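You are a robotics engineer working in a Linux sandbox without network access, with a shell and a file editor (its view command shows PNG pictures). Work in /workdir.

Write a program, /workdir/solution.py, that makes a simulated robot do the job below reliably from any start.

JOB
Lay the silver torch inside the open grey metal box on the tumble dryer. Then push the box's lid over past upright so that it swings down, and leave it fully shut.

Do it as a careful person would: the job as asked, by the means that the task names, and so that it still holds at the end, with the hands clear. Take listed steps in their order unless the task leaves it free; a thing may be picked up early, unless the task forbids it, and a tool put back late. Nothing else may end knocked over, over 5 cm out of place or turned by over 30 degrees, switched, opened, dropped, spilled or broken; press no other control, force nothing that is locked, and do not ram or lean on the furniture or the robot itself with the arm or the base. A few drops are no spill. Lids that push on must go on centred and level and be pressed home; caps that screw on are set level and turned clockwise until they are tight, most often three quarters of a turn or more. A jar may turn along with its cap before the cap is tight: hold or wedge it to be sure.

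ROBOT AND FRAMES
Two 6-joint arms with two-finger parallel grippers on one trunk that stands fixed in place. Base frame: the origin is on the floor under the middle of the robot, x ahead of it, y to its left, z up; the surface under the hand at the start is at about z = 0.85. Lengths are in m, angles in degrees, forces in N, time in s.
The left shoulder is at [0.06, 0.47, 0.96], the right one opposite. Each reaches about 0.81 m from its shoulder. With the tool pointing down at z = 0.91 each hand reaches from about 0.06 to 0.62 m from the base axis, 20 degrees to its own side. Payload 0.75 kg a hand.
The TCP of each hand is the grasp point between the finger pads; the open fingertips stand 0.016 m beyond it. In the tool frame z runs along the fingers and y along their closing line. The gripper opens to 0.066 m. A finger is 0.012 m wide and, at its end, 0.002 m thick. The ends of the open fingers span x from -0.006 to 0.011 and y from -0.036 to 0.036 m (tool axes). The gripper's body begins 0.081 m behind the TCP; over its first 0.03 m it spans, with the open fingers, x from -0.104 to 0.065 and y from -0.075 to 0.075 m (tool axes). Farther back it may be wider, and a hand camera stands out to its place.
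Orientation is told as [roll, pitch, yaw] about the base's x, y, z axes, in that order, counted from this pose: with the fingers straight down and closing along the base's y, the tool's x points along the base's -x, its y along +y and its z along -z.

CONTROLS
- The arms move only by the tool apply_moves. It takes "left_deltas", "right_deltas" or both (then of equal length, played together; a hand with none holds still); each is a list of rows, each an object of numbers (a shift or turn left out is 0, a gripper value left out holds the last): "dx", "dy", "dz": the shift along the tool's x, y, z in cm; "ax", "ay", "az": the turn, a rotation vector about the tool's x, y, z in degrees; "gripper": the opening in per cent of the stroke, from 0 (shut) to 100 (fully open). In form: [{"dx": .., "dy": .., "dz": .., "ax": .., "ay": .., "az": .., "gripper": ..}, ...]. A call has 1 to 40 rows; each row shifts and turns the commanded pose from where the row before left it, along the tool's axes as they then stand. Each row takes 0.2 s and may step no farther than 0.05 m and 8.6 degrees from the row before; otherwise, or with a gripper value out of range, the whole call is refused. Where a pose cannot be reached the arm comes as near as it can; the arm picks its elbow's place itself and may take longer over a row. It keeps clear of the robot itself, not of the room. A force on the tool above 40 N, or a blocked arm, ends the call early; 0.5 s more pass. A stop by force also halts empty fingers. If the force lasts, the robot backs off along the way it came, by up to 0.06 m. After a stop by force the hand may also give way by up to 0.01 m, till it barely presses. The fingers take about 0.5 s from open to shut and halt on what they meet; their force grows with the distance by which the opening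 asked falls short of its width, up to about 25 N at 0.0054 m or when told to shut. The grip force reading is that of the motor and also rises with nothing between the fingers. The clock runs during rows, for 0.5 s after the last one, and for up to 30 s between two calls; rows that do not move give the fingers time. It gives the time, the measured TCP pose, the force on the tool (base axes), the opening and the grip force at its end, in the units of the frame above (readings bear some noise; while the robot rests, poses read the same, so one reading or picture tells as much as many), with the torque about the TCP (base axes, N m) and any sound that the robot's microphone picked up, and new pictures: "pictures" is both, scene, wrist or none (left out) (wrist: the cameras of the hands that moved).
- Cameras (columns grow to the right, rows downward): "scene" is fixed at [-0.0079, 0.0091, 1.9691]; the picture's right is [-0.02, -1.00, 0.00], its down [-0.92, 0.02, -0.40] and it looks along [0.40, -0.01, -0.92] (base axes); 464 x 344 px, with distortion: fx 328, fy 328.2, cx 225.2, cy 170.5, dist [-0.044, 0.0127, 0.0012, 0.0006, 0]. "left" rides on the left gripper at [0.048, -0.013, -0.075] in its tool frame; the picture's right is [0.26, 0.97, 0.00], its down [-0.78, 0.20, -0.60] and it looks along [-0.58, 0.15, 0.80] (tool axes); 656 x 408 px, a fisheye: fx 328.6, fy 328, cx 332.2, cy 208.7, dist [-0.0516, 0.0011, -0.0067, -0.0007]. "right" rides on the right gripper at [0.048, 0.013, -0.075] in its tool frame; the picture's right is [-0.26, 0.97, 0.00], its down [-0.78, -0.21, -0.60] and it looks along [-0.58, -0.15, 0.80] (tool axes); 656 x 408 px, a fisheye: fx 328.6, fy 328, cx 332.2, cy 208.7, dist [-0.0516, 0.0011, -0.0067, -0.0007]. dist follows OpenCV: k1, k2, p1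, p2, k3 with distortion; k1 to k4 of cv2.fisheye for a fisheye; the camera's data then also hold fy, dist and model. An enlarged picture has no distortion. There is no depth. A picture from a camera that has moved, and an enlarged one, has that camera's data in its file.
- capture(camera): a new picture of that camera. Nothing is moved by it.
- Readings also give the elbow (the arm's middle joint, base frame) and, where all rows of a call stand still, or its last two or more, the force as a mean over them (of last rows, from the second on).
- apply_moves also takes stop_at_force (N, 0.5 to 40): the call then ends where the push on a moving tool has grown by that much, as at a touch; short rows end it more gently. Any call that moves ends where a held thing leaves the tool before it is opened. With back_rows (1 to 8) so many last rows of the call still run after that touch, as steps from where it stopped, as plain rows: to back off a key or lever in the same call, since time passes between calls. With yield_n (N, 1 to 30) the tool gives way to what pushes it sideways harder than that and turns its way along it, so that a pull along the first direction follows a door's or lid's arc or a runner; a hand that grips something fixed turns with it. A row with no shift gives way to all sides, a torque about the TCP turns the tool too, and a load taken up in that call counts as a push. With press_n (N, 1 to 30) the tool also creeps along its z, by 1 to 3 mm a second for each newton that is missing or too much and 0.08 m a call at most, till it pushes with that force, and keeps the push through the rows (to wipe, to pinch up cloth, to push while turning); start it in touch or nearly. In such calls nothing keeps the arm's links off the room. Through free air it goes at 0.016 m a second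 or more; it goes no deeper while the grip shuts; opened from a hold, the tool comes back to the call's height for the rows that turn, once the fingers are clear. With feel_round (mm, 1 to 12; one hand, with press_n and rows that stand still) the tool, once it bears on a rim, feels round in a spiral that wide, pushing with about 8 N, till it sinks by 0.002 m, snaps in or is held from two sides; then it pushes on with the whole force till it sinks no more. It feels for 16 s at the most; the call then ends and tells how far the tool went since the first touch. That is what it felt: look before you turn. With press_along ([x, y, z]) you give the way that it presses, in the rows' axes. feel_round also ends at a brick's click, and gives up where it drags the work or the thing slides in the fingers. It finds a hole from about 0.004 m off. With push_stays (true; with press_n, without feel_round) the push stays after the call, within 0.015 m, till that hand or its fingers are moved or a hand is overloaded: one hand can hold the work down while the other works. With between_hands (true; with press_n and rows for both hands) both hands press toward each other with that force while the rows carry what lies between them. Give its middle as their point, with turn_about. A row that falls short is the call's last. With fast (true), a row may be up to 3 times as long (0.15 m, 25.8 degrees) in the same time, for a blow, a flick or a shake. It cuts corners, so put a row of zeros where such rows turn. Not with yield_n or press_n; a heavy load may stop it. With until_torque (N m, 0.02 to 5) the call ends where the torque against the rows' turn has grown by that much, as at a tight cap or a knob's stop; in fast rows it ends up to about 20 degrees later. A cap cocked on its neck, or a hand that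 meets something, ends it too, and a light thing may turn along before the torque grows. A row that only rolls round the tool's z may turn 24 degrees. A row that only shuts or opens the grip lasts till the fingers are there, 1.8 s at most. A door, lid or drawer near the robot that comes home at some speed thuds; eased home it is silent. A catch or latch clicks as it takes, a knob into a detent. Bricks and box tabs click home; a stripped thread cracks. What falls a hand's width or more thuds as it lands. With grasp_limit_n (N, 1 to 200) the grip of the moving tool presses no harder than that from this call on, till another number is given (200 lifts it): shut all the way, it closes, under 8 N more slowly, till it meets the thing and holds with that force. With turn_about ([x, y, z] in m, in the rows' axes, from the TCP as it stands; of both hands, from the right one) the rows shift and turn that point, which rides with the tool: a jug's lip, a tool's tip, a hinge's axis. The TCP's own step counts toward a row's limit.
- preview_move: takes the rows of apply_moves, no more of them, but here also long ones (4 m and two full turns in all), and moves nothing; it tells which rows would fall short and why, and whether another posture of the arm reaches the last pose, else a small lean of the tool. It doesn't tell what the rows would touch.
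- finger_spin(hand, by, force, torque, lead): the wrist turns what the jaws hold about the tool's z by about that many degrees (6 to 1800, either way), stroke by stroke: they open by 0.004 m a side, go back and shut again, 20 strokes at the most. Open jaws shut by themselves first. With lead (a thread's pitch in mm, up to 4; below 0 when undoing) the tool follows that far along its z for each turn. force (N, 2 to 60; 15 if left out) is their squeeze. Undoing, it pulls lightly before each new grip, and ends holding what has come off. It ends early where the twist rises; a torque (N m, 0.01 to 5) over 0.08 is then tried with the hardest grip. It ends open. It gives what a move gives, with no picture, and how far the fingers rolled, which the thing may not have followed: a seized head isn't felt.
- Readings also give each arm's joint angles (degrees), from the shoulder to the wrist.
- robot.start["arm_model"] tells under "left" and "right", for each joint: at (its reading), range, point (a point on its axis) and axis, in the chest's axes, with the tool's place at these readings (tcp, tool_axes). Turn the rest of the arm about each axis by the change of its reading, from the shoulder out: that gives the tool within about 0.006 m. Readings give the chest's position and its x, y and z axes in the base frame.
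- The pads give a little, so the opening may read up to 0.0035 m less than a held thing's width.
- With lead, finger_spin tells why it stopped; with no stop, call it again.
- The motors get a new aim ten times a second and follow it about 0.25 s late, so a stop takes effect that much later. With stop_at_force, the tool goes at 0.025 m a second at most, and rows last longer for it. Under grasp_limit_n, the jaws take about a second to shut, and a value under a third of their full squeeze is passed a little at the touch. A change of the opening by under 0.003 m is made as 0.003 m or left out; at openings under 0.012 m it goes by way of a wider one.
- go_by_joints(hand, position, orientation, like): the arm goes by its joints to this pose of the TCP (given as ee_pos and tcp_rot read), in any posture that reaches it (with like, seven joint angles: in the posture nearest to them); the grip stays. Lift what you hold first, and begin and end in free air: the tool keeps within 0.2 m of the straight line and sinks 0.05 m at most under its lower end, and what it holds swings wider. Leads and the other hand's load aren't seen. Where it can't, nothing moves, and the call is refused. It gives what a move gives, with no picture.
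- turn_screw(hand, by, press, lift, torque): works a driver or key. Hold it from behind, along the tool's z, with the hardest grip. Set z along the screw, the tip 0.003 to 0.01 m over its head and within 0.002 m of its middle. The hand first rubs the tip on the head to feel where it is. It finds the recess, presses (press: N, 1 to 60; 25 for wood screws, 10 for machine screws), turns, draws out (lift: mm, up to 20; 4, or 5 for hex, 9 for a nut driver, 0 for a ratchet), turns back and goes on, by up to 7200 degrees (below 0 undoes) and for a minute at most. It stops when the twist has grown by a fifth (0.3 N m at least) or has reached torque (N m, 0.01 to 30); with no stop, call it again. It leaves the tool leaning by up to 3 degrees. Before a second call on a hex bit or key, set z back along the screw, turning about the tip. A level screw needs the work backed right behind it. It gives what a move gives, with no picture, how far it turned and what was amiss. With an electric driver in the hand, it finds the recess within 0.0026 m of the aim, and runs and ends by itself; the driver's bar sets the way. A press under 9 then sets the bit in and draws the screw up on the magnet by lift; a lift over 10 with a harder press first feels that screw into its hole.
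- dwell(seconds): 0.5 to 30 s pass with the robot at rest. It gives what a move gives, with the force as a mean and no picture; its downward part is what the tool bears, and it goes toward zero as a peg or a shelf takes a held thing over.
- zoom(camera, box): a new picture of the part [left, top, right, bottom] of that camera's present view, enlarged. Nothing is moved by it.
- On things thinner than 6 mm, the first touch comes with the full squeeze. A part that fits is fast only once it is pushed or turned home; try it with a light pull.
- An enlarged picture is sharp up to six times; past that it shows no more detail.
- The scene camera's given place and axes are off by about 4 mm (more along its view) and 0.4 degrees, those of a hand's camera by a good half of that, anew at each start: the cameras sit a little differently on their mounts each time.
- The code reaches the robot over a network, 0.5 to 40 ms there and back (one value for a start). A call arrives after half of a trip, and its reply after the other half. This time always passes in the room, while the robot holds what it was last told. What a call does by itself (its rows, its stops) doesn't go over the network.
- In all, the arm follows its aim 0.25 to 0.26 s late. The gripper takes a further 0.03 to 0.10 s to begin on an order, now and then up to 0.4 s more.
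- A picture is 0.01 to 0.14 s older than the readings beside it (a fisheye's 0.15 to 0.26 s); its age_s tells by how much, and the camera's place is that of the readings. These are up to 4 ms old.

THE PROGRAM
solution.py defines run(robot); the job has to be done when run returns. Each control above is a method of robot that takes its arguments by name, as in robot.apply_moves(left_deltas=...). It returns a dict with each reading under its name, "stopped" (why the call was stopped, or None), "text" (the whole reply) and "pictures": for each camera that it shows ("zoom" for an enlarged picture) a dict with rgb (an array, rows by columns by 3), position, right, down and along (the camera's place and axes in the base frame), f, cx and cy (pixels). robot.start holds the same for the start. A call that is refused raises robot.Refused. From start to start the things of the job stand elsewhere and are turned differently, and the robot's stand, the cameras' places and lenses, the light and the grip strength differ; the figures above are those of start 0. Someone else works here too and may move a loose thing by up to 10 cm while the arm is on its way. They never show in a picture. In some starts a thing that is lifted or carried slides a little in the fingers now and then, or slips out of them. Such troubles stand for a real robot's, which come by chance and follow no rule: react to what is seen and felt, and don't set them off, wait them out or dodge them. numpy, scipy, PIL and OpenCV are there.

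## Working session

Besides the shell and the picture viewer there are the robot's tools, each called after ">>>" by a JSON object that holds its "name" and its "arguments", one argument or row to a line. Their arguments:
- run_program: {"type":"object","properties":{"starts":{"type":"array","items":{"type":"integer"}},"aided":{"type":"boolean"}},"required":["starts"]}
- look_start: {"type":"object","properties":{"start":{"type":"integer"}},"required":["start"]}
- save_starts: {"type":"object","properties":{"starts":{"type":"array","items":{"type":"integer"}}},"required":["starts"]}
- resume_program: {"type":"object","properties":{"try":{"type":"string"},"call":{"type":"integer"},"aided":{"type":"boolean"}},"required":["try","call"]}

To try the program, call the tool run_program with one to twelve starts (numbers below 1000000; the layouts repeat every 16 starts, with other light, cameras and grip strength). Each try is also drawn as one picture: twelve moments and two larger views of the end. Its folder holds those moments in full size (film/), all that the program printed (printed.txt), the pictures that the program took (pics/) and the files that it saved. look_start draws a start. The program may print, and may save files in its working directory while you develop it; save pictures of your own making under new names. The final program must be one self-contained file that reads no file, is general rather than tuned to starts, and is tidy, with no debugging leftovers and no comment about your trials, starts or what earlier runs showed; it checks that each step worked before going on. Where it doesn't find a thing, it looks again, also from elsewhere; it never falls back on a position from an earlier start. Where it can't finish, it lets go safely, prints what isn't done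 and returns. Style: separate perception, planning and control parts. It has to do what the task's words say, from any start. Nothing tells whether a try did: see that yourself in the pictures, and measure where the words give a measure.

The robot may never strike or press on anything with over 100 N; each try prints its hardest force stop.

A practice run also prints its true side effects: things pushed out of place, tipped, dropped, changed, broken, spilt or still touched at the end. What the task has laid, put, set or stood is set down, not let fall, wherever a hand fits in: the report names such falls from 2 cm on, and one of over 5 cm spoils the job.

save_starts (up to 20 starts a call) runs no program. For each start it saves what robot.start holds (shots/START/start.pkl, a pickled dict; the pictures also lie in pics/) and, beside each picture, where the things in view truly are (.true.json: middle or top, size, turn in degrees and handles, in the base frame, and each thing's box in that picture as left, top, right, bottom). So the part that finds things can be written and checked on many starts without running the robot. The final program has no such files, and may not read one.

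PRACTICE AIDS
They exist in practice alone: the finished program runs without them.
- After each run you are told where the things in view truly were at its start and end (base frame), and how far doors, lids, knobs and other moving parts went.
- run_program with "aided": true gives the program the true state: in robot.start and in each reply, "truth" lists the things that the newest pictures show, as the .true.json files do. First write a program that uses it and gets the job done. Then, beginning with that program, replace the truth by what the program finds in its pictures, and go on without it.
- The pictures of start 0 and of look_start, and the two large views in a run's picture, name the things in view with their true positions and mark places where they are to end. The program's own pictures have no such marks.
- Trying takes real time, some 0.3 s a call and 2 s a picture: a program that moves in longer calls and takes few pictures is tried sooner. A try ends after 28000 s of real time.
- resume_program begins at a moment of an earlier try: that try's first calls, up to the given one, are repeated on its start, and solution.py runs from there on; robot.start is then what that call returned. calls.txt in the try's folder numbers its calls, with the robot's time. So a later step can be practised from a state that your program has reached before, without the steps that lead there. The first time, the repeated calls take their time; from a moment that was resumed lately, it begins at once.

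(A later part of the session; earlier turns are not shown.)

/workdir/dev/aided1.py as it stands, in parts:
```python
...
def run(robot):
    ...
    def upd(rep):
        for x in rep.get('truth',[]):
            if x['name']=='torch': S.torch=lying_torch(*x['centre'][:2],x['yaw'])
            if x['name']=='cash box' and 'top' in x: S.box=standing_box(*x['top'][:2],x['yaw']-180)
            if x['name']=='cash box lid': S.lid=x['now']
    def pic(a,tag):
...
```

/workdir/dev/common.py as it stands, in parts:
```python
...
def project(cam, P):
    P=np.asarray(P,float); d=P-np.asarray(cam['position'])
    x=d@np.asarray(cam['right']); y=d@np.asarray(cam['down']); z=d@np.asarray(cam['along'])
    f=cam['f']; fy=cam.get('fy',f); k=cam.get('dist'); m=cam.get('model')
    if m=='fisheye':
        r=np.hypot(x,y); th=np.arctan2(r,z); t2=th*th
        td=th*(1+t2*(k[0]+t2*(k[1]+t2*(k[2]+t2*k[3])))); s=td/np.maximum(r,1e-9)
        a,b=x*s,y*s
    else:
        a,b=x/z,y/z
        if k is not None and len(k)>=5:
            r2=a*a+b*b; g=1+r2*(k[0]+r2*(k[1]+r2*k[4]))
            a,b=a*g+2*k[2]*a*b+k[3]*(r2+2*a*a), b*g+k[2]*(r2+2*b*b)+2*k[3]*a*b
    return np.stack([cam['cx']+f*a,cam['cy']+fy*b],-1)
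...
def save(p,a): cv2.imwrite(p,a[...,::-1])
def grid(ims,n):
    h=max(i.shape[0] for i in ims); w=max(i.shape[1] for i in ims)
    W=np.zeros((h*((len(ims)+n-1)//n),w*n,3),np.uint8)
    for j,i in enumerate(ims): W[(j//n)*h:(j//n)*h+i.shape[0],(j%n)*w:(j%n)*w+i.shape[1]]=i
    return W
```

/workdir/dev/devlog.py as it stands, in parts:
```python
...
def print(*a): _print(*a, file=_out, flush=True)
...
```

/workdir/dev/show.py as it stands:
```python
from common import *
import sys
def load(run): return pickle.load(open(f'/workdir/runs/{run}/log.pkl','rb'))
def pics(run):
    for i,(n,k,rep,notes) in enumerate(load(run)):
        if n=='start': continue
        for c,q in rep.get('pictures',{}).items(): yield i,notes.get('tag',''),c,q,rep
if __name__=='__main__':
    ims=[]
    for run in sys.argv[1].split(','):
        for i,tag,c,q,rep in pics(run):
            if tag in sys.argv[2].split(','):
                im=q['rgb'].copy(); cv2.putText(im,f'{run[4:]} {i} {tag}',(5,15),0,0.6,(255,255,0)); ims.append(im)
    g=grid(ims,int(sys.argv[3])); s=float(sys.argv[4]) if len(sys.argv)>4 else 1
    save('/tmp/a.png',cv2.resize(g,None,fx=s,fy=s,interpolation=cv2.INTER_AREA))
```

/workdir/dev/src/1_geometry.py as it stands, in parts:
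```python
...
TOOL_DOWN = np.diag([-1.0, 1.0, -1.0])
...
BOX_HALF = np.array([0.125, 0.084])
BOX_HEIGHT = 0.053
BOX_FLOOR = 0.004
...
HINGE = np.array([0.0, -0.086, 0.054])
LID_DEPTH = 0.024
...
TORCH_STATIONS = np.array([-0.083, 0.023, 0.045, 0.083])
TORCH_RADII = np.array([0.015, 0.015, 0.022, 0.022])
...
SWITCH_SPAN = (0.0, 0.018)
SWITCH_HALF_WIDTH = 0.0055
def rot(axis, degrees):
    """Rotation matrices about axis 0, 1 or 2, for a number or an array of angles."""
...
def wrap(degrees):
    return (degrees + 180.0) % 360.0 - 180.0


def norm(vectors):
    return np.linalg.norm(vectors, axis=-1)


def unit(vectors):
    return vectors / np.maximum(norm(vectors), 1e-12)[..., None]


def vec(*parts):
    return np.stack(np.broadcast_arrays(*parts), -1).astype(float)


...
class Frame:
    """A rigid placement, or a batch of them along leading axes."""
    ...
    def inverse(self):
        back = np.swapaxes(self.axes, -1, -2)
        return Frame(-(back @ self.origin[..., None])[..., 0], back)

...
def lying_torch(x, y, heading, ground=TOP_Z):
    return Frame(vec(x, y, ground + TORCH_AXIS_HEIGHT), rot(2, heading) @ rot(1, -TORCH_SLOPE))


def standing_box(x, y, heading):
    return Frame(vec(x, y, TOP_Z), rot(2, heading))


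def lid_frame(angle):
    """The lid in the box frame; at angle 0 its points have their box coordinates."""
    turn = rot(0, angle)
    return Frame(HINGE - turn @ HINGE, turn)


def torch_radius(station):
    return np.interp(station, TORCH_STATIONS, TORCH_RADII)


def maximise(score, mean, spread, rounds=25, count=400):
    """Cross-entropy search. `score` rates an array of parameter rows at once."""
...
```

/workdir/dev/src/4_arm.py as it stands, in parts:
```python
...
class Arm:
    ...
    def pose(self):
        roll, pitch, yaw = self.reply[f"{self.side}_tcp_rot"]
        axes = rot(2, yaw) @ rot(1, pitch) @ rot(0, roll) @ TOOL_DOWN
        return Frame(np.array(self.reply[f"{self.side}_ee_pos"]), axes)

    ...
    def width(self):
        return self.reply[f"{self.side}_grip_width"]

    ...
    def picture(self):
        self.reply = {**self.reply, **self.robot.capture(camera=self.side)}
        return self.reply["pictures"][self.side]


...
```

```bash
cd /workdir/runs; for s in 16 18 20 22 25 29 30 31; do echo == $s; grep -E '^(grip|hover|   !|MOVED)' 005_start$s/out.txt | sed -E 's/^(grip|hover) +\[[^]]*\]/\1/; s/torch \[[^]]*\]//' | cut -c1-110; done
```

```text
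== 16
grip e [ 2 -1  2] F [-1 -1  6] w 0.0296  84.0 0 in tool [-11.  -4.   8.]
hover e [ 0  0 -6] F [ 5 -9  5] w 0.0294  -18.0 3 in tool [-13.  -0.  12.]
   ! 32 44.9 stopped in row 3 (left hand): the force on the tool passed its limit at 40 N (the readings are fr
   ! 42 69.8 None ['heard: click']
== 18
grip e [2 1 3] F [0 1 8] w 0.0291  -110.0 0 in tool [-12.  -1.  10.]
hover e [ 0  1 -9] F [-12  14  -4] w 0.0286  -3.0 10 in tool [-12.  -9.  -2.]
   ! 40 65.3 None ['heard: click']
== 20
grip e [4 1 2] F [0 0 6] w 0.0291  61.0 0 in tool [ 9.  0. -1.]
hover e [ 2  2 -6] F [-3  5  1] w 0.0291  152.0 6 in tool [9. 9. 7.]
   ! 32 43.2 stopped in row 3 (left hand): the force on the tool passed its limit at 40 N (the readings are fr
   ! 42 68.2 None ['heard: click']
== 22
grip e [ 2 -1  2] F [ 1 -2  8] w 0.0295  37.0 1 in tool [-10.  -3.   9.]
hover e [-1  1 -7] F [-7  9  0] w 0.0289  -18.0 2 in tool [-16.  -8.   9.]
   ! 40 64.5 None ['heard: click']
== 25
grip e [2 1 1] F [1 0 5] w 0.0286  -88.0 0 in tool [-11.  -1.   8.]
hover e [ 0  1 -6] F [ 1 -2  2] w 0.0286  -20.0 7 in tool [-13.  -1.   7.]
   ! 40 69.2 None ['heard: click']
== 29
grip e [3 1 3] F [-8  5  4] w 0.0292  13.0 0 in tool [10. -1.  3.]
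hover e [ 1  1 -3] F [ 3 -1  4] w 0.0281  179.0 13 in tool [ 9. -3.  1.]
   ! 40 65.4 None ['heard: click']
== 30
grip e [ 0 -1  3] F [-1 -1  6] w 0.0293  15.0 0 in tool [-7.  7.  9.]
hover e [ 1  1 -5] F [ 2 -2  3] w 0.0277  -19.0 1 in tool [-10.   6.   4.]
   ! 40 61.6 None ['heard: click']
== 31
grip e [ 0  1 -1] F [-3  6  4] w 0.0285  175.0 0 in tool [0. 2. 2.]
hover e [  0   0 -11] F [-22  28  -5] w 0.0282  146.0 6 in tool [-3.  0.  0.]
   ! 40 59.8 None ['heard: click']
```

```bash
cd /workdir/dev; python show.py 005_start20,005_start29 cal0,cal1,cal2,rcal,behind,rshut 4 0.75
```

```text
(no output)
```

View /tmp/a.png

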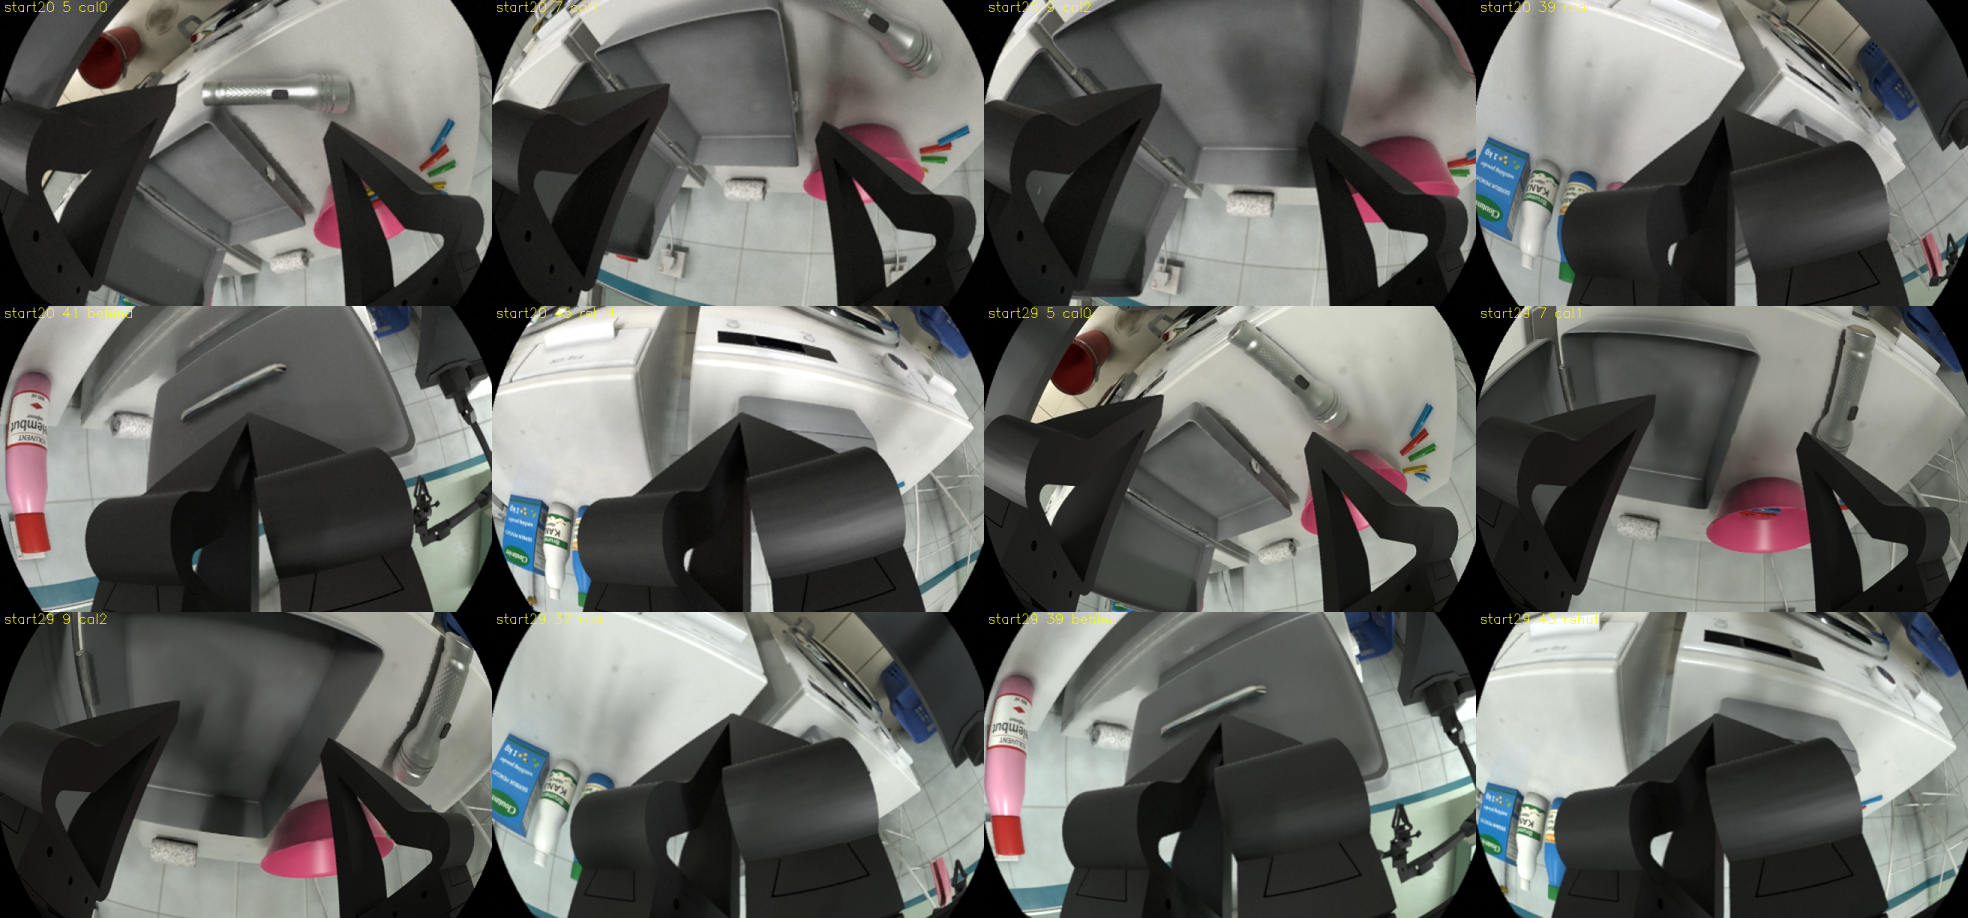

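```bash
cd /workdir/dev; cat > src/2a_core.py <<'E'
# ======================================================================================
# Perception: the shapes of the box and the torch are fitted to the edges in pictures
# ======================================================================================

DIRECTIONS = 16


class EdgeMap:
    """For each direction, how well each pixel agrees with an edge that brightens that way."""

    def __init__(self, rgb, usable):
        self.usable = usable
        self.grey = rgb.astype(np.float32).mean(-1)
        smooth = cv2.GaussianBlur(np.log(self.grey + 12), (0, 0), 1.0)
        gx, gy = (cv2.Sobel(smooth, cv2.CV_32F, *order, scale=1 / 8) for order in ((1, 0), (0, 1)))
        size = np.hypot(gx, gy) + 1e-6
        rows, columns = np.indices(size.shape, np.float32)
        beside = [cv2.remap(size, columns + sign * gx / size, rows + sign * gy / size,
                            cv2.INTER_LINEAR) for sign in (-1, 1)]
        faint = max(3 * np.median(size[usable]), 0.008) if usable.any() else 1
        self.strength = (size >= np.maximum(*beside)) * usable * size ** 2 / (size ** 2 + faint ** 2)
        self.angle = np.degrees(np.arctan2(gy, gx))
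        self.levels = {}

    def level(self, blur):
        if blur not in self.levels:
            maps = []
            for direction in np.arange(DIRECTIONS) * 360 / DIRECTIONS:
                agreeing = self.strength * np.exp(-(wrap(self.angle - direction) / 24) ** 2)
                spread = cv2.GaussianBlur(agreeing.astype(np.float32), (0, 0), blur)
                maps.append(np.tanh(spread * blur * 3.2))
            maps = np.array(maps)
            self.levels[blur] = maps - maps.mean(0)
        return self.levels[blur]


@dataclass(frozen=True)
class Outline:
    """Edge samples of a thing. Seen along a ray, the side towards ray x tangent should be
    the brighter one; `reverse` is what an edge of the opposite sense counts."""
    points: np.ndarray
    tangents: np.ndarray
    weight: np.ndarray
    reverse: np.ndarray

    @staticmethod
    def join(parts):
        columns = [(points, np.broadcast_to(tangents, points.shape),
                    np.broadcast_to(weight, len(points)), np.broadcast_to(reverse, len(points)))
                   for points, tangents, weight, reverse in parts]
        return Outline(*(np.concatenate(column) for column in zip(*columns)))

    def only(self, keep):
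        return Outline(self.points[keep], self.tangents[keep], self.weight[keep], self.reverse[keep])


def direction_index(tangents):
    angle = np.degrees(np.arctan2(tangents[..., 1], tangents[..., 0])) + 90
    return np.round(angle * DIRECTIONS / 360).astype(int) % DIRECTIONS


class View:
    """A picture with its camera."""

    def __init__(self, picture):
        self.picture, self.rgb = picture, picture["rgb"]
        self.camera = Frame(np.array(picture["position"]),
                            np.column_stack([picture[k] for k in ("right", "down", "along")]))
        self.usable = np.zeros(self.rgb.shape[:2], bool)
        self.usable[3:-3, 3:-3] = True
        self._edges = None

    @property
    def edges(self):
        self._edges = self._edges or EdgeMap(self.rgb, self.usable)
        return self._edges

    def project(self, points):
        p = self.picture
        x, y, z = np.moveaxis((points - self.camera.origin) @ self.camera.axes, -1, 0)
        if p.get("model") == "fisheye":
            off_axis = np.maximum(np.hypot(x, y), 1e-9)
            angle = np.minimum(np.arctan2(off_axis, z), 1.4)
            scale = angle * np.polyval([*p["dist"][::-1], 1], angle ** 2) / off_axis
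            a, b = x * scale, y * scale
        else:
            a, b = x / z, y / z
            if p.get("model") == "radial":
                k1, k2, p1, p2, k3 = p["dist"]
                r2 = a * a + b * b
                gain = np.polyval([k3, k2, k1, 1], r2)
                a, b = (a * gain + 2 * p1 * a * b + p2 * (r2 + 2 * a * a),
                        b * gain + 2 * p2 * a * b + p1 * (r2 + 2 * b * b))
        return vec(p["cx"] + p["f"] * a, p["cy"] + p.get("fy", p["f"]) * b)

    def pixels(self, points):
        height, width = self.usable.shape
        u, v = np.moveaxis(np.round(self.project(points)).astype(int), -1, 0)
        return np.clip(v, 0, height - 1), np.clip(u, 0, width - 1)

    def sees(self, points):
        return self.usable[self.pixels(points)]

    def hide(self, points, margin):
        """Leave out the part of the picture that the points span."""
        hull = cv2.convexHull(np.round(self.project(points)).astype(np.int32))
        cover = np.zeros(self.usable.shape, np.uint8)
        cv2.fillConvexPoly(cover, hull, 1)
        cv2.polylines(cover, [hull], True, 1, 2 * margin)
        self.usable &= cover == 0

    def matcher(self, outline, near, blur):
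        """A function that rates placements of the outline, all close to `near`, from 0 to 1."""
        points = near(outline.points)
        outline = outline.only(self.sees(points))
        points, ahead = near(outline.points), near(outline.points + 0.001 * outline.tangents)
        index = direction_index(self.project(ahead) - self.project(points))
        opposite = (index + DIRECTIONS // 2) % DIRECTIONS
        maps = self.edges.level(blur)
        weight = outline.weight / max(outline.weight.sum(), 10)

        def rate(frames):
            v, u = self.pixels(frames(outline.points))
            return np.maximum(maps[index, v, u], outline.reverse * maps[opposite, v, u]) @ weight

        return rate

    def from_above(self, grid):
        """The picture laid onto a level grid of points, and where it covers the grid."""
        u, v = np.moveaxis(self.project(grid).astype(np.float32), -1, 0)
        return cv2.remap(self.rgb, u, v, cv2.INTER_CUBIC, borderMode=cv2.BORDER_REPLICATE), self.sees(grid)


class HandView(View):
    """A hand camera's picture, without the fingers and the dark rim of the lens."""

    def __init__(self, picture, tool, width):
        super().__init__(picture)
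        self.tool = tool
        rows, columns = np.indices(self.usable.shape)
        self.usable &= np.hypot(columns - picture["cx"], rows - picture["cy"]) < 0.95 * picture["f"]
        for side in (-1, 1):
            finger = [(x, side * (width / 2 + y), 0.016 - 0.062 * f) for f in np.linspace(0, 1.4, 12)
                      for x in (-0.006 - 0.022 * f, 0.011 + 0.019 * min(f, 1))
                      for y in (0, 0.002 + 0.03 * f)]
            self.hide(tool(np.array(finger)), 9)


def rectangle_edges(half, z, step=0.008):
    """Points and tangents round a level rectangle, without its rounded corners."""
    points, tangents = [], []
    for axis, sign in ((0, 1), (0, -1), (1, 1), (1, -1)):
        reach = half[axis] - 0.012
        along = np.linspace(-reach, reach, int(2 * reach / step) + 1)
        points.append(vec(*(along, sign * half[1])[::1], z) if axis == 0 else vec(sign * half[0], along, z))
        tangents.append(np.tile(np.eye(3)[axis] * (sign if axis == 0 else -sign), (len(along), 1)))
    return np.concatenate(points), np.concatenate(tangents)


def shell_hit(eye, rays, closed_z, open_z):
    """Distance along each ray to a tray with the box's footprint; infinite where it misses."""
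    low, high = vec(*-BOX_HALF, min(closed_z, open_z)), vec(*BOX_HALF, max(closed_z, open_z))
    nearest = np.full(len(rays), np.inf)
    for axis, place in ((0, low[0]), (0, high[0]), (1, low[1]), (1, high[1]), (2, closed_z)):
        distance = (place - eye[axis]) / (rays[:, axis] + 1e-12)
        hit = eye + distance[:, None] * rays
        inside = ((hit > low - 1e-6) & (hit < high + 1e-6)).all(-1) & (distance > 0)
        nearest = np.where(inside, np.minimum(nearest, distance), nearest)
    return nearest


def box_outline(eye, lid_angle, parts=("body", "lid")):
    """The edges of the box that can be seen from `eye`, in the box frame."""
    lid, lid_top = lid_frame(lid_angle), HINGE[2] + LID_DEPTH
    edges = []
    if "body" in parts:
        edges += [(*rectangle_edges(BOX_HALF, BOX_HEIGHT), 1, 1),
                  (*rectangle_edges(BOX_HALF, 0.001), 0.6, 1),
                  (*rectangle_edges(BOX_HALF - 0.004, BOX_FLOOR + 0.001), 0.5, 1)]
    if "lid" in parts:
        for z in (HINGE[2], lid_top):
            points, tangents = rectangle_edges(BOX_HALF, z)
            edges.append((lid(points), tangents @ lid.axes.T, 1, 1))
    edges = Outline.join(edges)

    def first_hit(points):
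        rays = unit(points - eye)
        return np.minimum(shell_hit(eye, rays, BOX_FLOOR, BOX_HEIGHT),
                          shell_hit(lid.inverse()(eye[None])[0], rays @ lid.axes, lid_top, HINGE[2]))

    aside = 0.004 * unit(np.cross(edges.points - eye, edges.tangents))
    free = [np.isinf(first_hit(edges.points + sign * aside)) for sign in (1, -1)]
    against_room = free[0] != free[1]
    tangents = np.where((against_room & free[1])[:, None], -edges.tangents, edges.tangents)
    outline = Outline(edges.points, tangents, edges.weight * np.where(against_room, 1, 0.4),
                      np.where(against_room, 0.5, 1))
    return outline.only(first_hit(edges.points) > norm(edges.points - eye) - 0.003)


def torch_outline(eye, switch=True):
    """The edges of the torch that can be seen from `eye`, in the torch frame."""
    axis = np.array([1.0, 0, 0])
    towards = unit(eye * (0, 1, 1))
    across = np.cross(axis, towards)
    parts = []
    stations = np.linspace(-0.078, 0.08, 40)
    flare = (torch_radius(stations + 0.001) - torch_radius(stations - 0.001)) / 0.002
    radii = torch_radius(stations)
    lean = np.clip((radii + flare * (eye[0] - stations)) / norm(eye[1:]), -0.95, 0.95)[:, None]
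    for side in (-1, 1):
        outward = lean * towards + side * np.sqrt(1 - lean ** 2) * across
        parts.append((stations[:, None] * axis + radii[:, None] * outward,
                      axis + flare[:, None] * outward, 1 + (stations > TORCH_STATIONS[1]) * 0.5, 1))
    angles = np.radians(np.linspace(-60, 60, 8))[:, None]
    outward = np.cos(angles) * towards + np.sin(angles) * across
    for station, weight in ((-0.082, 1), (-0.064, 0.3), (0.053, 0.3), (0.059, 0.3), (0.066, 0.3), (0.083, 1)):
        facing = abs(station) > 0.08 and (eye[0] - station) * station > 0
        rim = -outward if facing else outward
        parts.append((station * axis + torch_radius(station) * rim, np.cross(axis, rim), weight, 1))
    if switch:
        start, end = SWITCH_SPAN
        long, short = np.linspace(start + 0.003, end - 0.003, 5), np.linspace(-0.003, 0.003, 3)
        top = TORCH_RADII[0] + 0.001
        for side, tip in ((1, end), (-1, start)):
            parts.append((vec(long, side * SWITCH_HALF_WIDTH, top), -side * axis, 2, 0))
            parts.append((vec(tip, short, top), vec(0, side, 0), 2, 0))
    return Outline.join(parts)


def eye_in(frame, view):
    return frame.inverse()(view.camera.origin[None])[0]


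def fit(view, outline_at, place, start, spread, blurs, prior=0.0):
    """Search the parameters of `place` for the best match of an outline, coarse to fine.
    Returns them and the match. `prior` is the cost of straying by one `spread`."""
    start, spread = np.asarray(start, float), np.asarray(spread, float)
    row = start
    for blur in blurs:
        near = place(row)
        rate = view.matcher(outline_at(eye_in(near, view)), near, blur)
        width = spread * max(blur / blurs[0], 0.25)
        row, _ = maximise(lambda rows: rate(place(rows)) - prior * (((rows - start) / spread) ** 2).sum(-1),
                          row, width, 12, 50 * len(start) + 50)
    return row, float(rate(place(row)))


def bias_of(rows):
    """Rows of shift and turn as a Frame: how a hand truly lies from where it is read."""
    return Frame(rows[..., :3], rot(2, rows[..., 5]) @ rot(1, rows[..., 4]) @ rot(0, rows[..., 3]))


def truly(tool, bias):
    return Frame(tool.origin + bias.origin, bias.axes @ tool.axes)


def as_read(tool, bias):
    return Frame(tool.origin - bias.origin, bias.axes.T @ tool.axes)


def apparent(thing, view, bias):
    """Where a thing seems to be in a hand's picture when the hand has this bias."""
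    return view.tool @ truly(view.tool, bias).inverse() @ thing


E
cat > dv.py <<'E'
from common import *
from show import load,pics
import time,glob
for f in sorted(glob.glob('/workdir/dev/src/[123]*.py')): exec(open(f).read())
def tool_of(rep,side):
    r,p,y=rep[side+'_tcp_rot']; return Frame(np.array(rep[side+'_ee_pos']),rot(2,y)@rot(1,p)@rot(0,r)@TOOL_DOWN)
def views(run):
    last=None; T={}
    for i,(n,k,rep,notes) in enumerate(load(run)):
        if 'left_ee_pos' in rep: last=rep
        for x in rep.get('truth',[]):
            if x['name']=='torch': T['torch']=lying_torch(*x['centre'][:2],x['yaw'],ground=x['centre'][2]-0.022); T['tt']=x
            if x['name']=='cash box' and 'top' in x: T['box']=standing_box(*x['top'][:2],x['yaw']-180)
            if x['name']=='cash box lid': T['lid']=x['now']
        for c,q in rep.get('pictures',{}).items():
            if n=='start' and c!='scene': continue
            v=HandView(q,tool_of(last,c),last[c+'_grip_width']) if c in('left','right') else View(q)
            v.rep=last
            yield notes.get('tag',n),v,dict(T)
def paint(v,items,txt=''):
    im=v.rgb.copy(); im[~v.usable]=im[~v.usable]//2+np.array([0,0,60],np.uint8)
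    for pts,col in items:
        for u in v.project(pts): cv2.circle(im,(int(round(u[0])),int(round(u[1]))),1,col,-1)
    cv2.putText(im,txt,(5,15),0,0.55,(255,255,0),2); return im
def out(ims,n,s=1): save('/tmp/a.png',cv2.resize(grid(ims,n),None,fx=s,fy=s,interpolation=cv2.INTER_AREA))
E
cat > t1.py <<'E'
from dv import *
ims=[]
for s in (16,18,20,22,25,29,30,31):
    for tag,v,T in views(f'005_start{s}'):
        if tag[:3]=='cal':
            t0=time.time()
            place=lambda r: apparent(T['box'],v,bias_of(r))
            row,m=fit(v,lambda e:box_outline(e,105),place,np.zeros(6),[.006]*3+[3]*3,(12,6,3,1.5),0.003)
            print(s,tag,np.round(row[:3]*1000,1),np.round(row[3:],1),'tool',np.round(v.tool.axes.T@row[3:],1),'%.2f %.1fs'%(m,time.time()-t0),np.round(v.rep['left_joint angles']).astype(int))
            if s in (18,29): f=place(row); ims.append(paint(v,[(f(box_outline(eye_in(f,v),105).points),(255,255,0))],f'{s} {tag}'))
out(ims,3,0.9)
E
python t1.py
```

```text
16 cal0 [ 1.6 -3.1 -8.6] [ 0.3 -3.8 -1. ] tool [-2.9 -2.2  1.4] 0.47 1.4s [60  5  0 87 -2 80 11]
16 cal1 [-1.3  0.1  8.3] [ 1.3 -2.  -1.7] tool [-1.1 -1.5  2.2] 0.54 1.2s [ 67  25   0  68 -17  74  51]
16 cal2 [-2.7 -3.5  8.2] [ 1.8 -2.2 -1.1] tool [-1.8 -1.5  1.9] 0.53 1.0s [ 64  40   0  52 -17  74  48]
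18 cal0 [-3.5 -5.8  4.5] [ 0.4 -4.2 -2.6] tool [-3.  -2.5  3.1] 0.48 1.3s [ 39   3   0  90   1  78 -11]
18 cal1 [-5.2 -7.8  8.6] [-0.3 -3.8 -3.9] tool [ 1.6 -3.8  3.5] 0.57 1.2s [ 52  22   0  72 -16  74  55]
18 cal2 [ -4.5 -10.7   9.3] [ 0.3 -3.5 -3.3] tool [ 0.8 -3.6  3.2] 0.50 1.1s [ 51  38   0  55 -16  75  53]
20 cal0 [ -1.4   2.7 -10.3] [-1.9  2.   0.8] tool [ 2.6 -0.1 -1.3] 0.48 1.3s [54 10  0 80 -1 80  4]
20 cal1 [-2.7  0.1 -3.1] [0.7 2.1 3.4] tool [-1.5  2.2 -3. ] 0.46 1.3s [ 63  22   0  75 -22  58  43]
20 cal2 [1.3 8.1 2.4] [0.8 3.1 2. ] tool [-0.4  3.2 -2.1] 0.50 1.2s [ 61  37   0  60 -21  56  40]
22 cal0 [-6.6 -9.4  5.3] [-2.  -2.1  0.9] tool [-0.5 -2.9 -0.9] 0.49 1.5s [44  9  0 81  0 80 -6]
22 cal1 [ -8.6 -10.    8.2] [-3.1 -1.  -0.3] tool [ 2.5 -1.9 -0.9] 0.55 1.6s [ 56  24   0  70 -18  67  43]
22 cal2 [ -7.1 -10.8   6.3] [-2.8 -1.4 -0.1] tool [ 2.  -2.2 -0.9] 0.54 0.9s [ 54  40   0  52 -17  67  40]
25 cal0 [ 0.3 -3.6 -8.9] [-0.6 -3.3 -0.8] tool [-1.9 -2.6  1.1] 0.49 1.1s [60  5  0 87 -2 79 11]
25 cal1 [-3.7 -2.5  9. ] [ 1.4 -1.6 -1.3] tool [-1.2 -1.1  1.9] 0.55 1.0s [ 68  25   0  67 -17  74  51]
25 cal2 [-4.  -3.   7.1] [ 1.5 -1.9 -0.9] tool [-1.5 -1.3  1.6] 0.54 1.0s [ 64  40   0  51 -17  74  48]
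29 cal0 [-5.7 -5.2  4.6] [ 2.7 -2.4 -0.6] tool [-3.5  0.5  1.1] 0.50 1.2s [44 -4  0 98  0 78 -6]
29 cal1 [-12.   -6.   12.9] [ 1.5 -1.2 -1.6] tool [-1.1 -1.2  1.9] 0.55 0.9s [ 55  19   0  76 -11  79  56]
29 cal2 [ 0.  -4.   3.2] [ 1.1 -1.5 -1. ] tool [-0.8 -1.5  1.2] 0.55 0.9s [ 53  33   0  62 -11  78  54]
30 cal0 [-7.5  1.8  3. ] [-1.4  2.1  1.5] tool [ 2.2  0.4 -1.9] 0.48 1.0s [45 10  0 80  0 81 -5]
30 cal1 [-5.9  8.4 -0.1] [-1.8  3.8  0.8] tool [ 2.3  3.  -1.9] 0.53 1.0s [ 56  25   0  69 -18  66  42]
30 cal2 [-3.8  8.  -2.8] [-2.8  2.9  0.9] tool [ 2.8  1.9 -2.4] 0.53 0.8s [ 54  41   0  52 -17  66  40]
31 cal0 [-9.  -4.5  5.3] [-0.4 -0.   0. ] tool [ 0.3 -0.3 -0.1] 0.51 1.0s [49 17  0 71  0 83 -1]
31 cal1 [-10.3  -7.1  -4.4] [-1.4 -0.2  1. ] tool [ 0.  -0.9 -1.5] 0.50 1.6s [ 60  22   0  80 -32  40  46]
31 cal2 [-7.6  0.1  1.1] [-0.7  0.2 -0.2] tool [ 0.7 -0.2 -0.3] 0.53 1.6s [ 57  36   0  67 -30  39  43]
```

View /tmp/a.png

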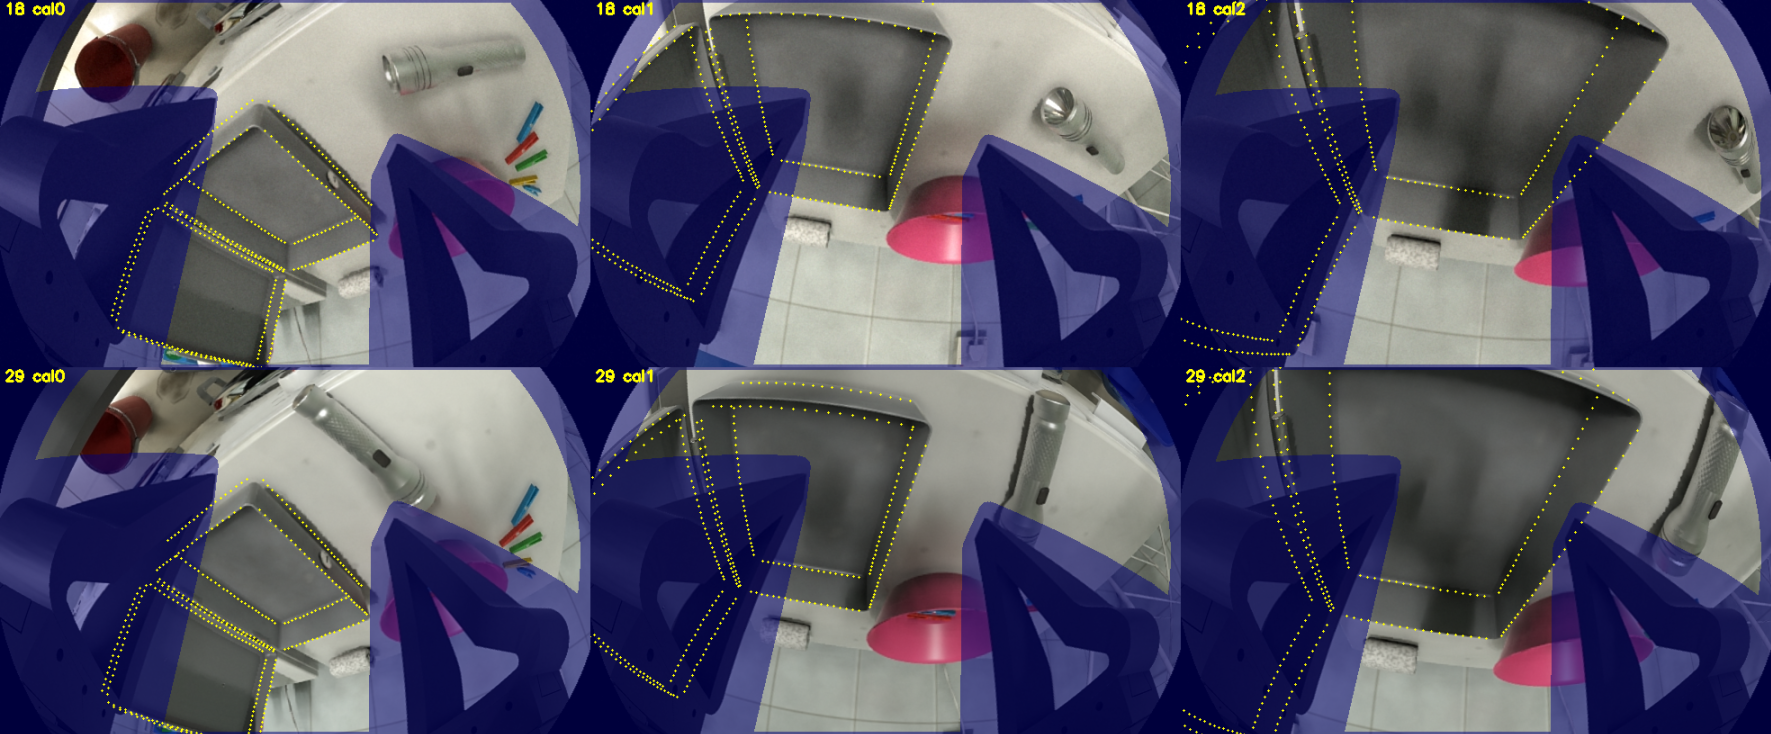

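```bash
cd /workdir/dev; cat > t2.py <<'E'
from dv import *
# sample edge profiles relative to model edges after a rigid fit, over many views
import collections
V=[]
for s in (16,18,20,22,25,29,30,31):
    for tag,v,T in views(f'005_start{s}'):
        if tag in('box','cal0','cal1','cal2'): V.append((s,tag,v,T))
from scipy.optimize import least_squares
names=['hx','hy','H','bi','bz','fi','fz','hgy','hgz','lx','ly0','ly1','lz0','ld','ti','ang']
p0=np.array([.125,.084,.053,0,.001,.004,.005,-.086,.054,.125,-.084,.084,.054,.024,0,105])
def model(p):
    d=dict(zip(names,p)); P=[];T=[]
    def rect(hx,y0,y1,z):
        a=np.linspace(-.11,.11,20);b=np.linspace(-.068,.068,13)
        return np.concatenate([vec(a,y1,z),vec(a,y0,z),vec(hx,b,z),vec(-hx,b,z)]),np.array([[1,0,0]]*40+[[0,1,0]]*26,float)
    for i,z in((0,d['H']),(d['bi'],d['bz']),(d['fi'],d['fz'])):
        a,t=rect(d['hx']-i,-d['hy']+i,d['hy']-i,z);P.append(a);T.append(t)
    R=rot(0,d['ang']);h=np.array([0,d['hgy'],d['hgz']])
    for i,z in((0,d['lz0']),(d['ti'],d['lz0']+d['ld'])):
        a,t=rect(d['lx']-i,d['ly0']+i,d['ly1']-i,z);P.append((a-h)@R.T+h);T.append(t@R.T)
    return np.concatenate(P),np.concatenate(T)
P0,T0=model(p0); rows=[];places=[];vis=[]
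for s,tag,v,T in V:
    if tag=='box': v.tool=Frame(v.camera.origin,np.eye(3)); sp=[.002]*3+[.4]*3; bl=(6,3,1.5)
    else: sp=[.006]*3+[3]*3; bl=(12,6,3,1.5)
    place=lambda r,v=v,T=T: apparent(T['box'],v,bias_of(r))
    row,m=fit(v,lambda e:box_outline(e,105),place,np.zeros(6),sp,bl,0.003); rows.append(row);places.append((place,np.array(sp)))
    f=place(row); o=box_outline(eye_in(f,v),105)
    dd=norm(P0[:,None]-o.points[None]); j=dd.argmin(1)
    vis.append(np.where((dd.min(1)<0.0048)&v.sees(f(P0))&(abs((T0*o.tangents[j]).sum(-1))>.9),o.weight[j],0))
p=p0.copy(); rows=np.array(rows)
from scipy.ndimage import map_coordinates
G=[cv2.GaussianBlur(np.log(v.rgb.astype(np.float32).mean(-1)+12),(0,0),0.8) for _,_,v,_ in V]
for rng in (7,6,5,4,4,3,3):
    P,Tn=model(p); obs=[]
    for k,(s,tag,v,T) in enumerate(V):
        f=places[k][0](rows[k]); idx=np.nonzero(vis[k])[0]
        u=v.project(f(P[idx])); t=unit(v.project(f(P[idx]+.001*Tn[idx]))-u); n=np.stack([-t[:,1],t[:,0]],1)
        o=np.arange(-rng,rng+.01,.25); g=0
        for a in(-2,-1,0,1,2):
            q=u[:,None]+o[None,:,None]*n[:,None]+a*t[:,None]; g=g+map_coordinates(G[k],[q[...,1],q[...,0]],order=1)
        g=abs(g[:,4:]-g[:,:-4])/5*np.exp(-(o[2:-2]/rng)**2); j=g.argmax(1); st=g.max(1)
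        obs.append((idx,u+o[2:-2][j][:,None]*n,n,np.sqrt(vis[k][idx])*st/(st+.02)))
    def res(x):
        P,_=model(x[:16]); r=[(x[:16]-p0)/np.r_[[.003]*15,.2]]
        for k,(idx,q,n,w) in enumerate(obs):
            rr=x[16+6*k:22+6*k]; r.append(((V[k][2].project(places[k][0](rr)(P[idx]))-q)*n).sum(1)*w); r.append(rr/places[k][1])
        return np.concatenate(r)
    sol=least_squares(res,np.r_[p,rows.ravel()],loss='soft_l1',x_scale='jac',max_nfev=6); p=sol.x[:16]; rows=sol.x[16:].reshape(-1,6)
print({n:round(float(a),4) for n,a in zip(names,p)})
ims=[]
for k,(s,tag,v,T) in enumerate(V):
    if tag!='box': print(s,tag,np.round(rows[k][:3]*1000,1),np.round(rows[k][3:],1))
    if s in(20,) : ims.append(paint(v,[(places[k][0](rows[k])(model(p)[0][vis[k]>0]),(255,255,0))]))
out(ims,2,1.2)
E
python t2.py
```

```text
{'hx': 0.1237, 'hy': 0.0857, 'H': 0.0513, 'bi': 0.0041, 'bz': -0.0027, 'fi': 0.0062, 'fz': 0.0013, 'hgy': -0.0846, 'hgz': 0.0529, 'lx': 0.1235, 'ly0': -0.0852, 'ly1': 0.0839, 'lz0': 0.054, 'ld': 0.0238, 'ti': 0.0008, 'ang': 104.5753}
16 cal0 [  4.6  -9.  -26.8] [ 0.2 -5.8 -0.9]
16 cal1 [ 0.5 -0.   8.3] [ 2.1 -1.6 -1.7]
16 cal2 [-0.2 -2.5  6.6] [ 2.3 -1.8 -1.3]
18 cal0 [  2.  -11.  -21.9] [-1.6 -6.5 -2.5]
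18 cal1 [-3.4 -7.6  7.7] [ 0.2 -3.3 -3.8]
18 cal2 [ -2.9 -11.    9.1] [ 0.5 -2.9 -3.2]
20 cal0 [  1.5  -1.4 -27. ] [-2.3  0.2  0.7]
20 cal1 [ 1.3  0.8 -0.4] [1.8 3.1 3.2]
20 cal2 [ 4.6 11.3  0.3] [0.4 3.6 1. ]
22 cal0 [-5.5 -8.7 13.2] [-0.4 -1.3  0.6]
22 cal1 [ -6.7 -10.5   7.2] [-2.4 -0.7 -0.2]
22 cal2 [ -5.2 -11.    5.9] [-2.2 -0.9  0. ]
25 cal0 [  4.3 -10.5 -29.6] [-0.6 -5.8 -0.8]
25 cal1 [-1.6 -1.8  6.6] [ 1.7 -1.6 -1.4]
25 cal2 [-1.2 -2.2  5.7] [ 2.1 -1.4 -1.3]
29 cal0 [-5.5 -5.2  1.7] [ 3.5 -2.8 -0.8]
29 cal1 [-8.6 -2.4  4.9] [ 1.  -1.9 -1.5]
29 cal2 [ 5.7 -2.7  1. ] [ 1.5 -0.9 -0.5]
30 cal0 [-6.7  0.1  3.8] [0.2 1.9 1.4]
30 cal1 [-3.5 10.3 -2.5] [-1.9  3.9  0.7]
30 cal2 [-1.9  6.9 -2.6] [-1.5  3.6  1.2]
31 cal0 [-7.1 -0.6 12.3] [ 0.3  1.1 -0.7]
31 cal1 [-6.3 -4.2 -9.4] [-1.9 -0.3  0.3]
31 cal2 [-5.9  2.3  0.9] [-0.7  1.  -0.7]
```

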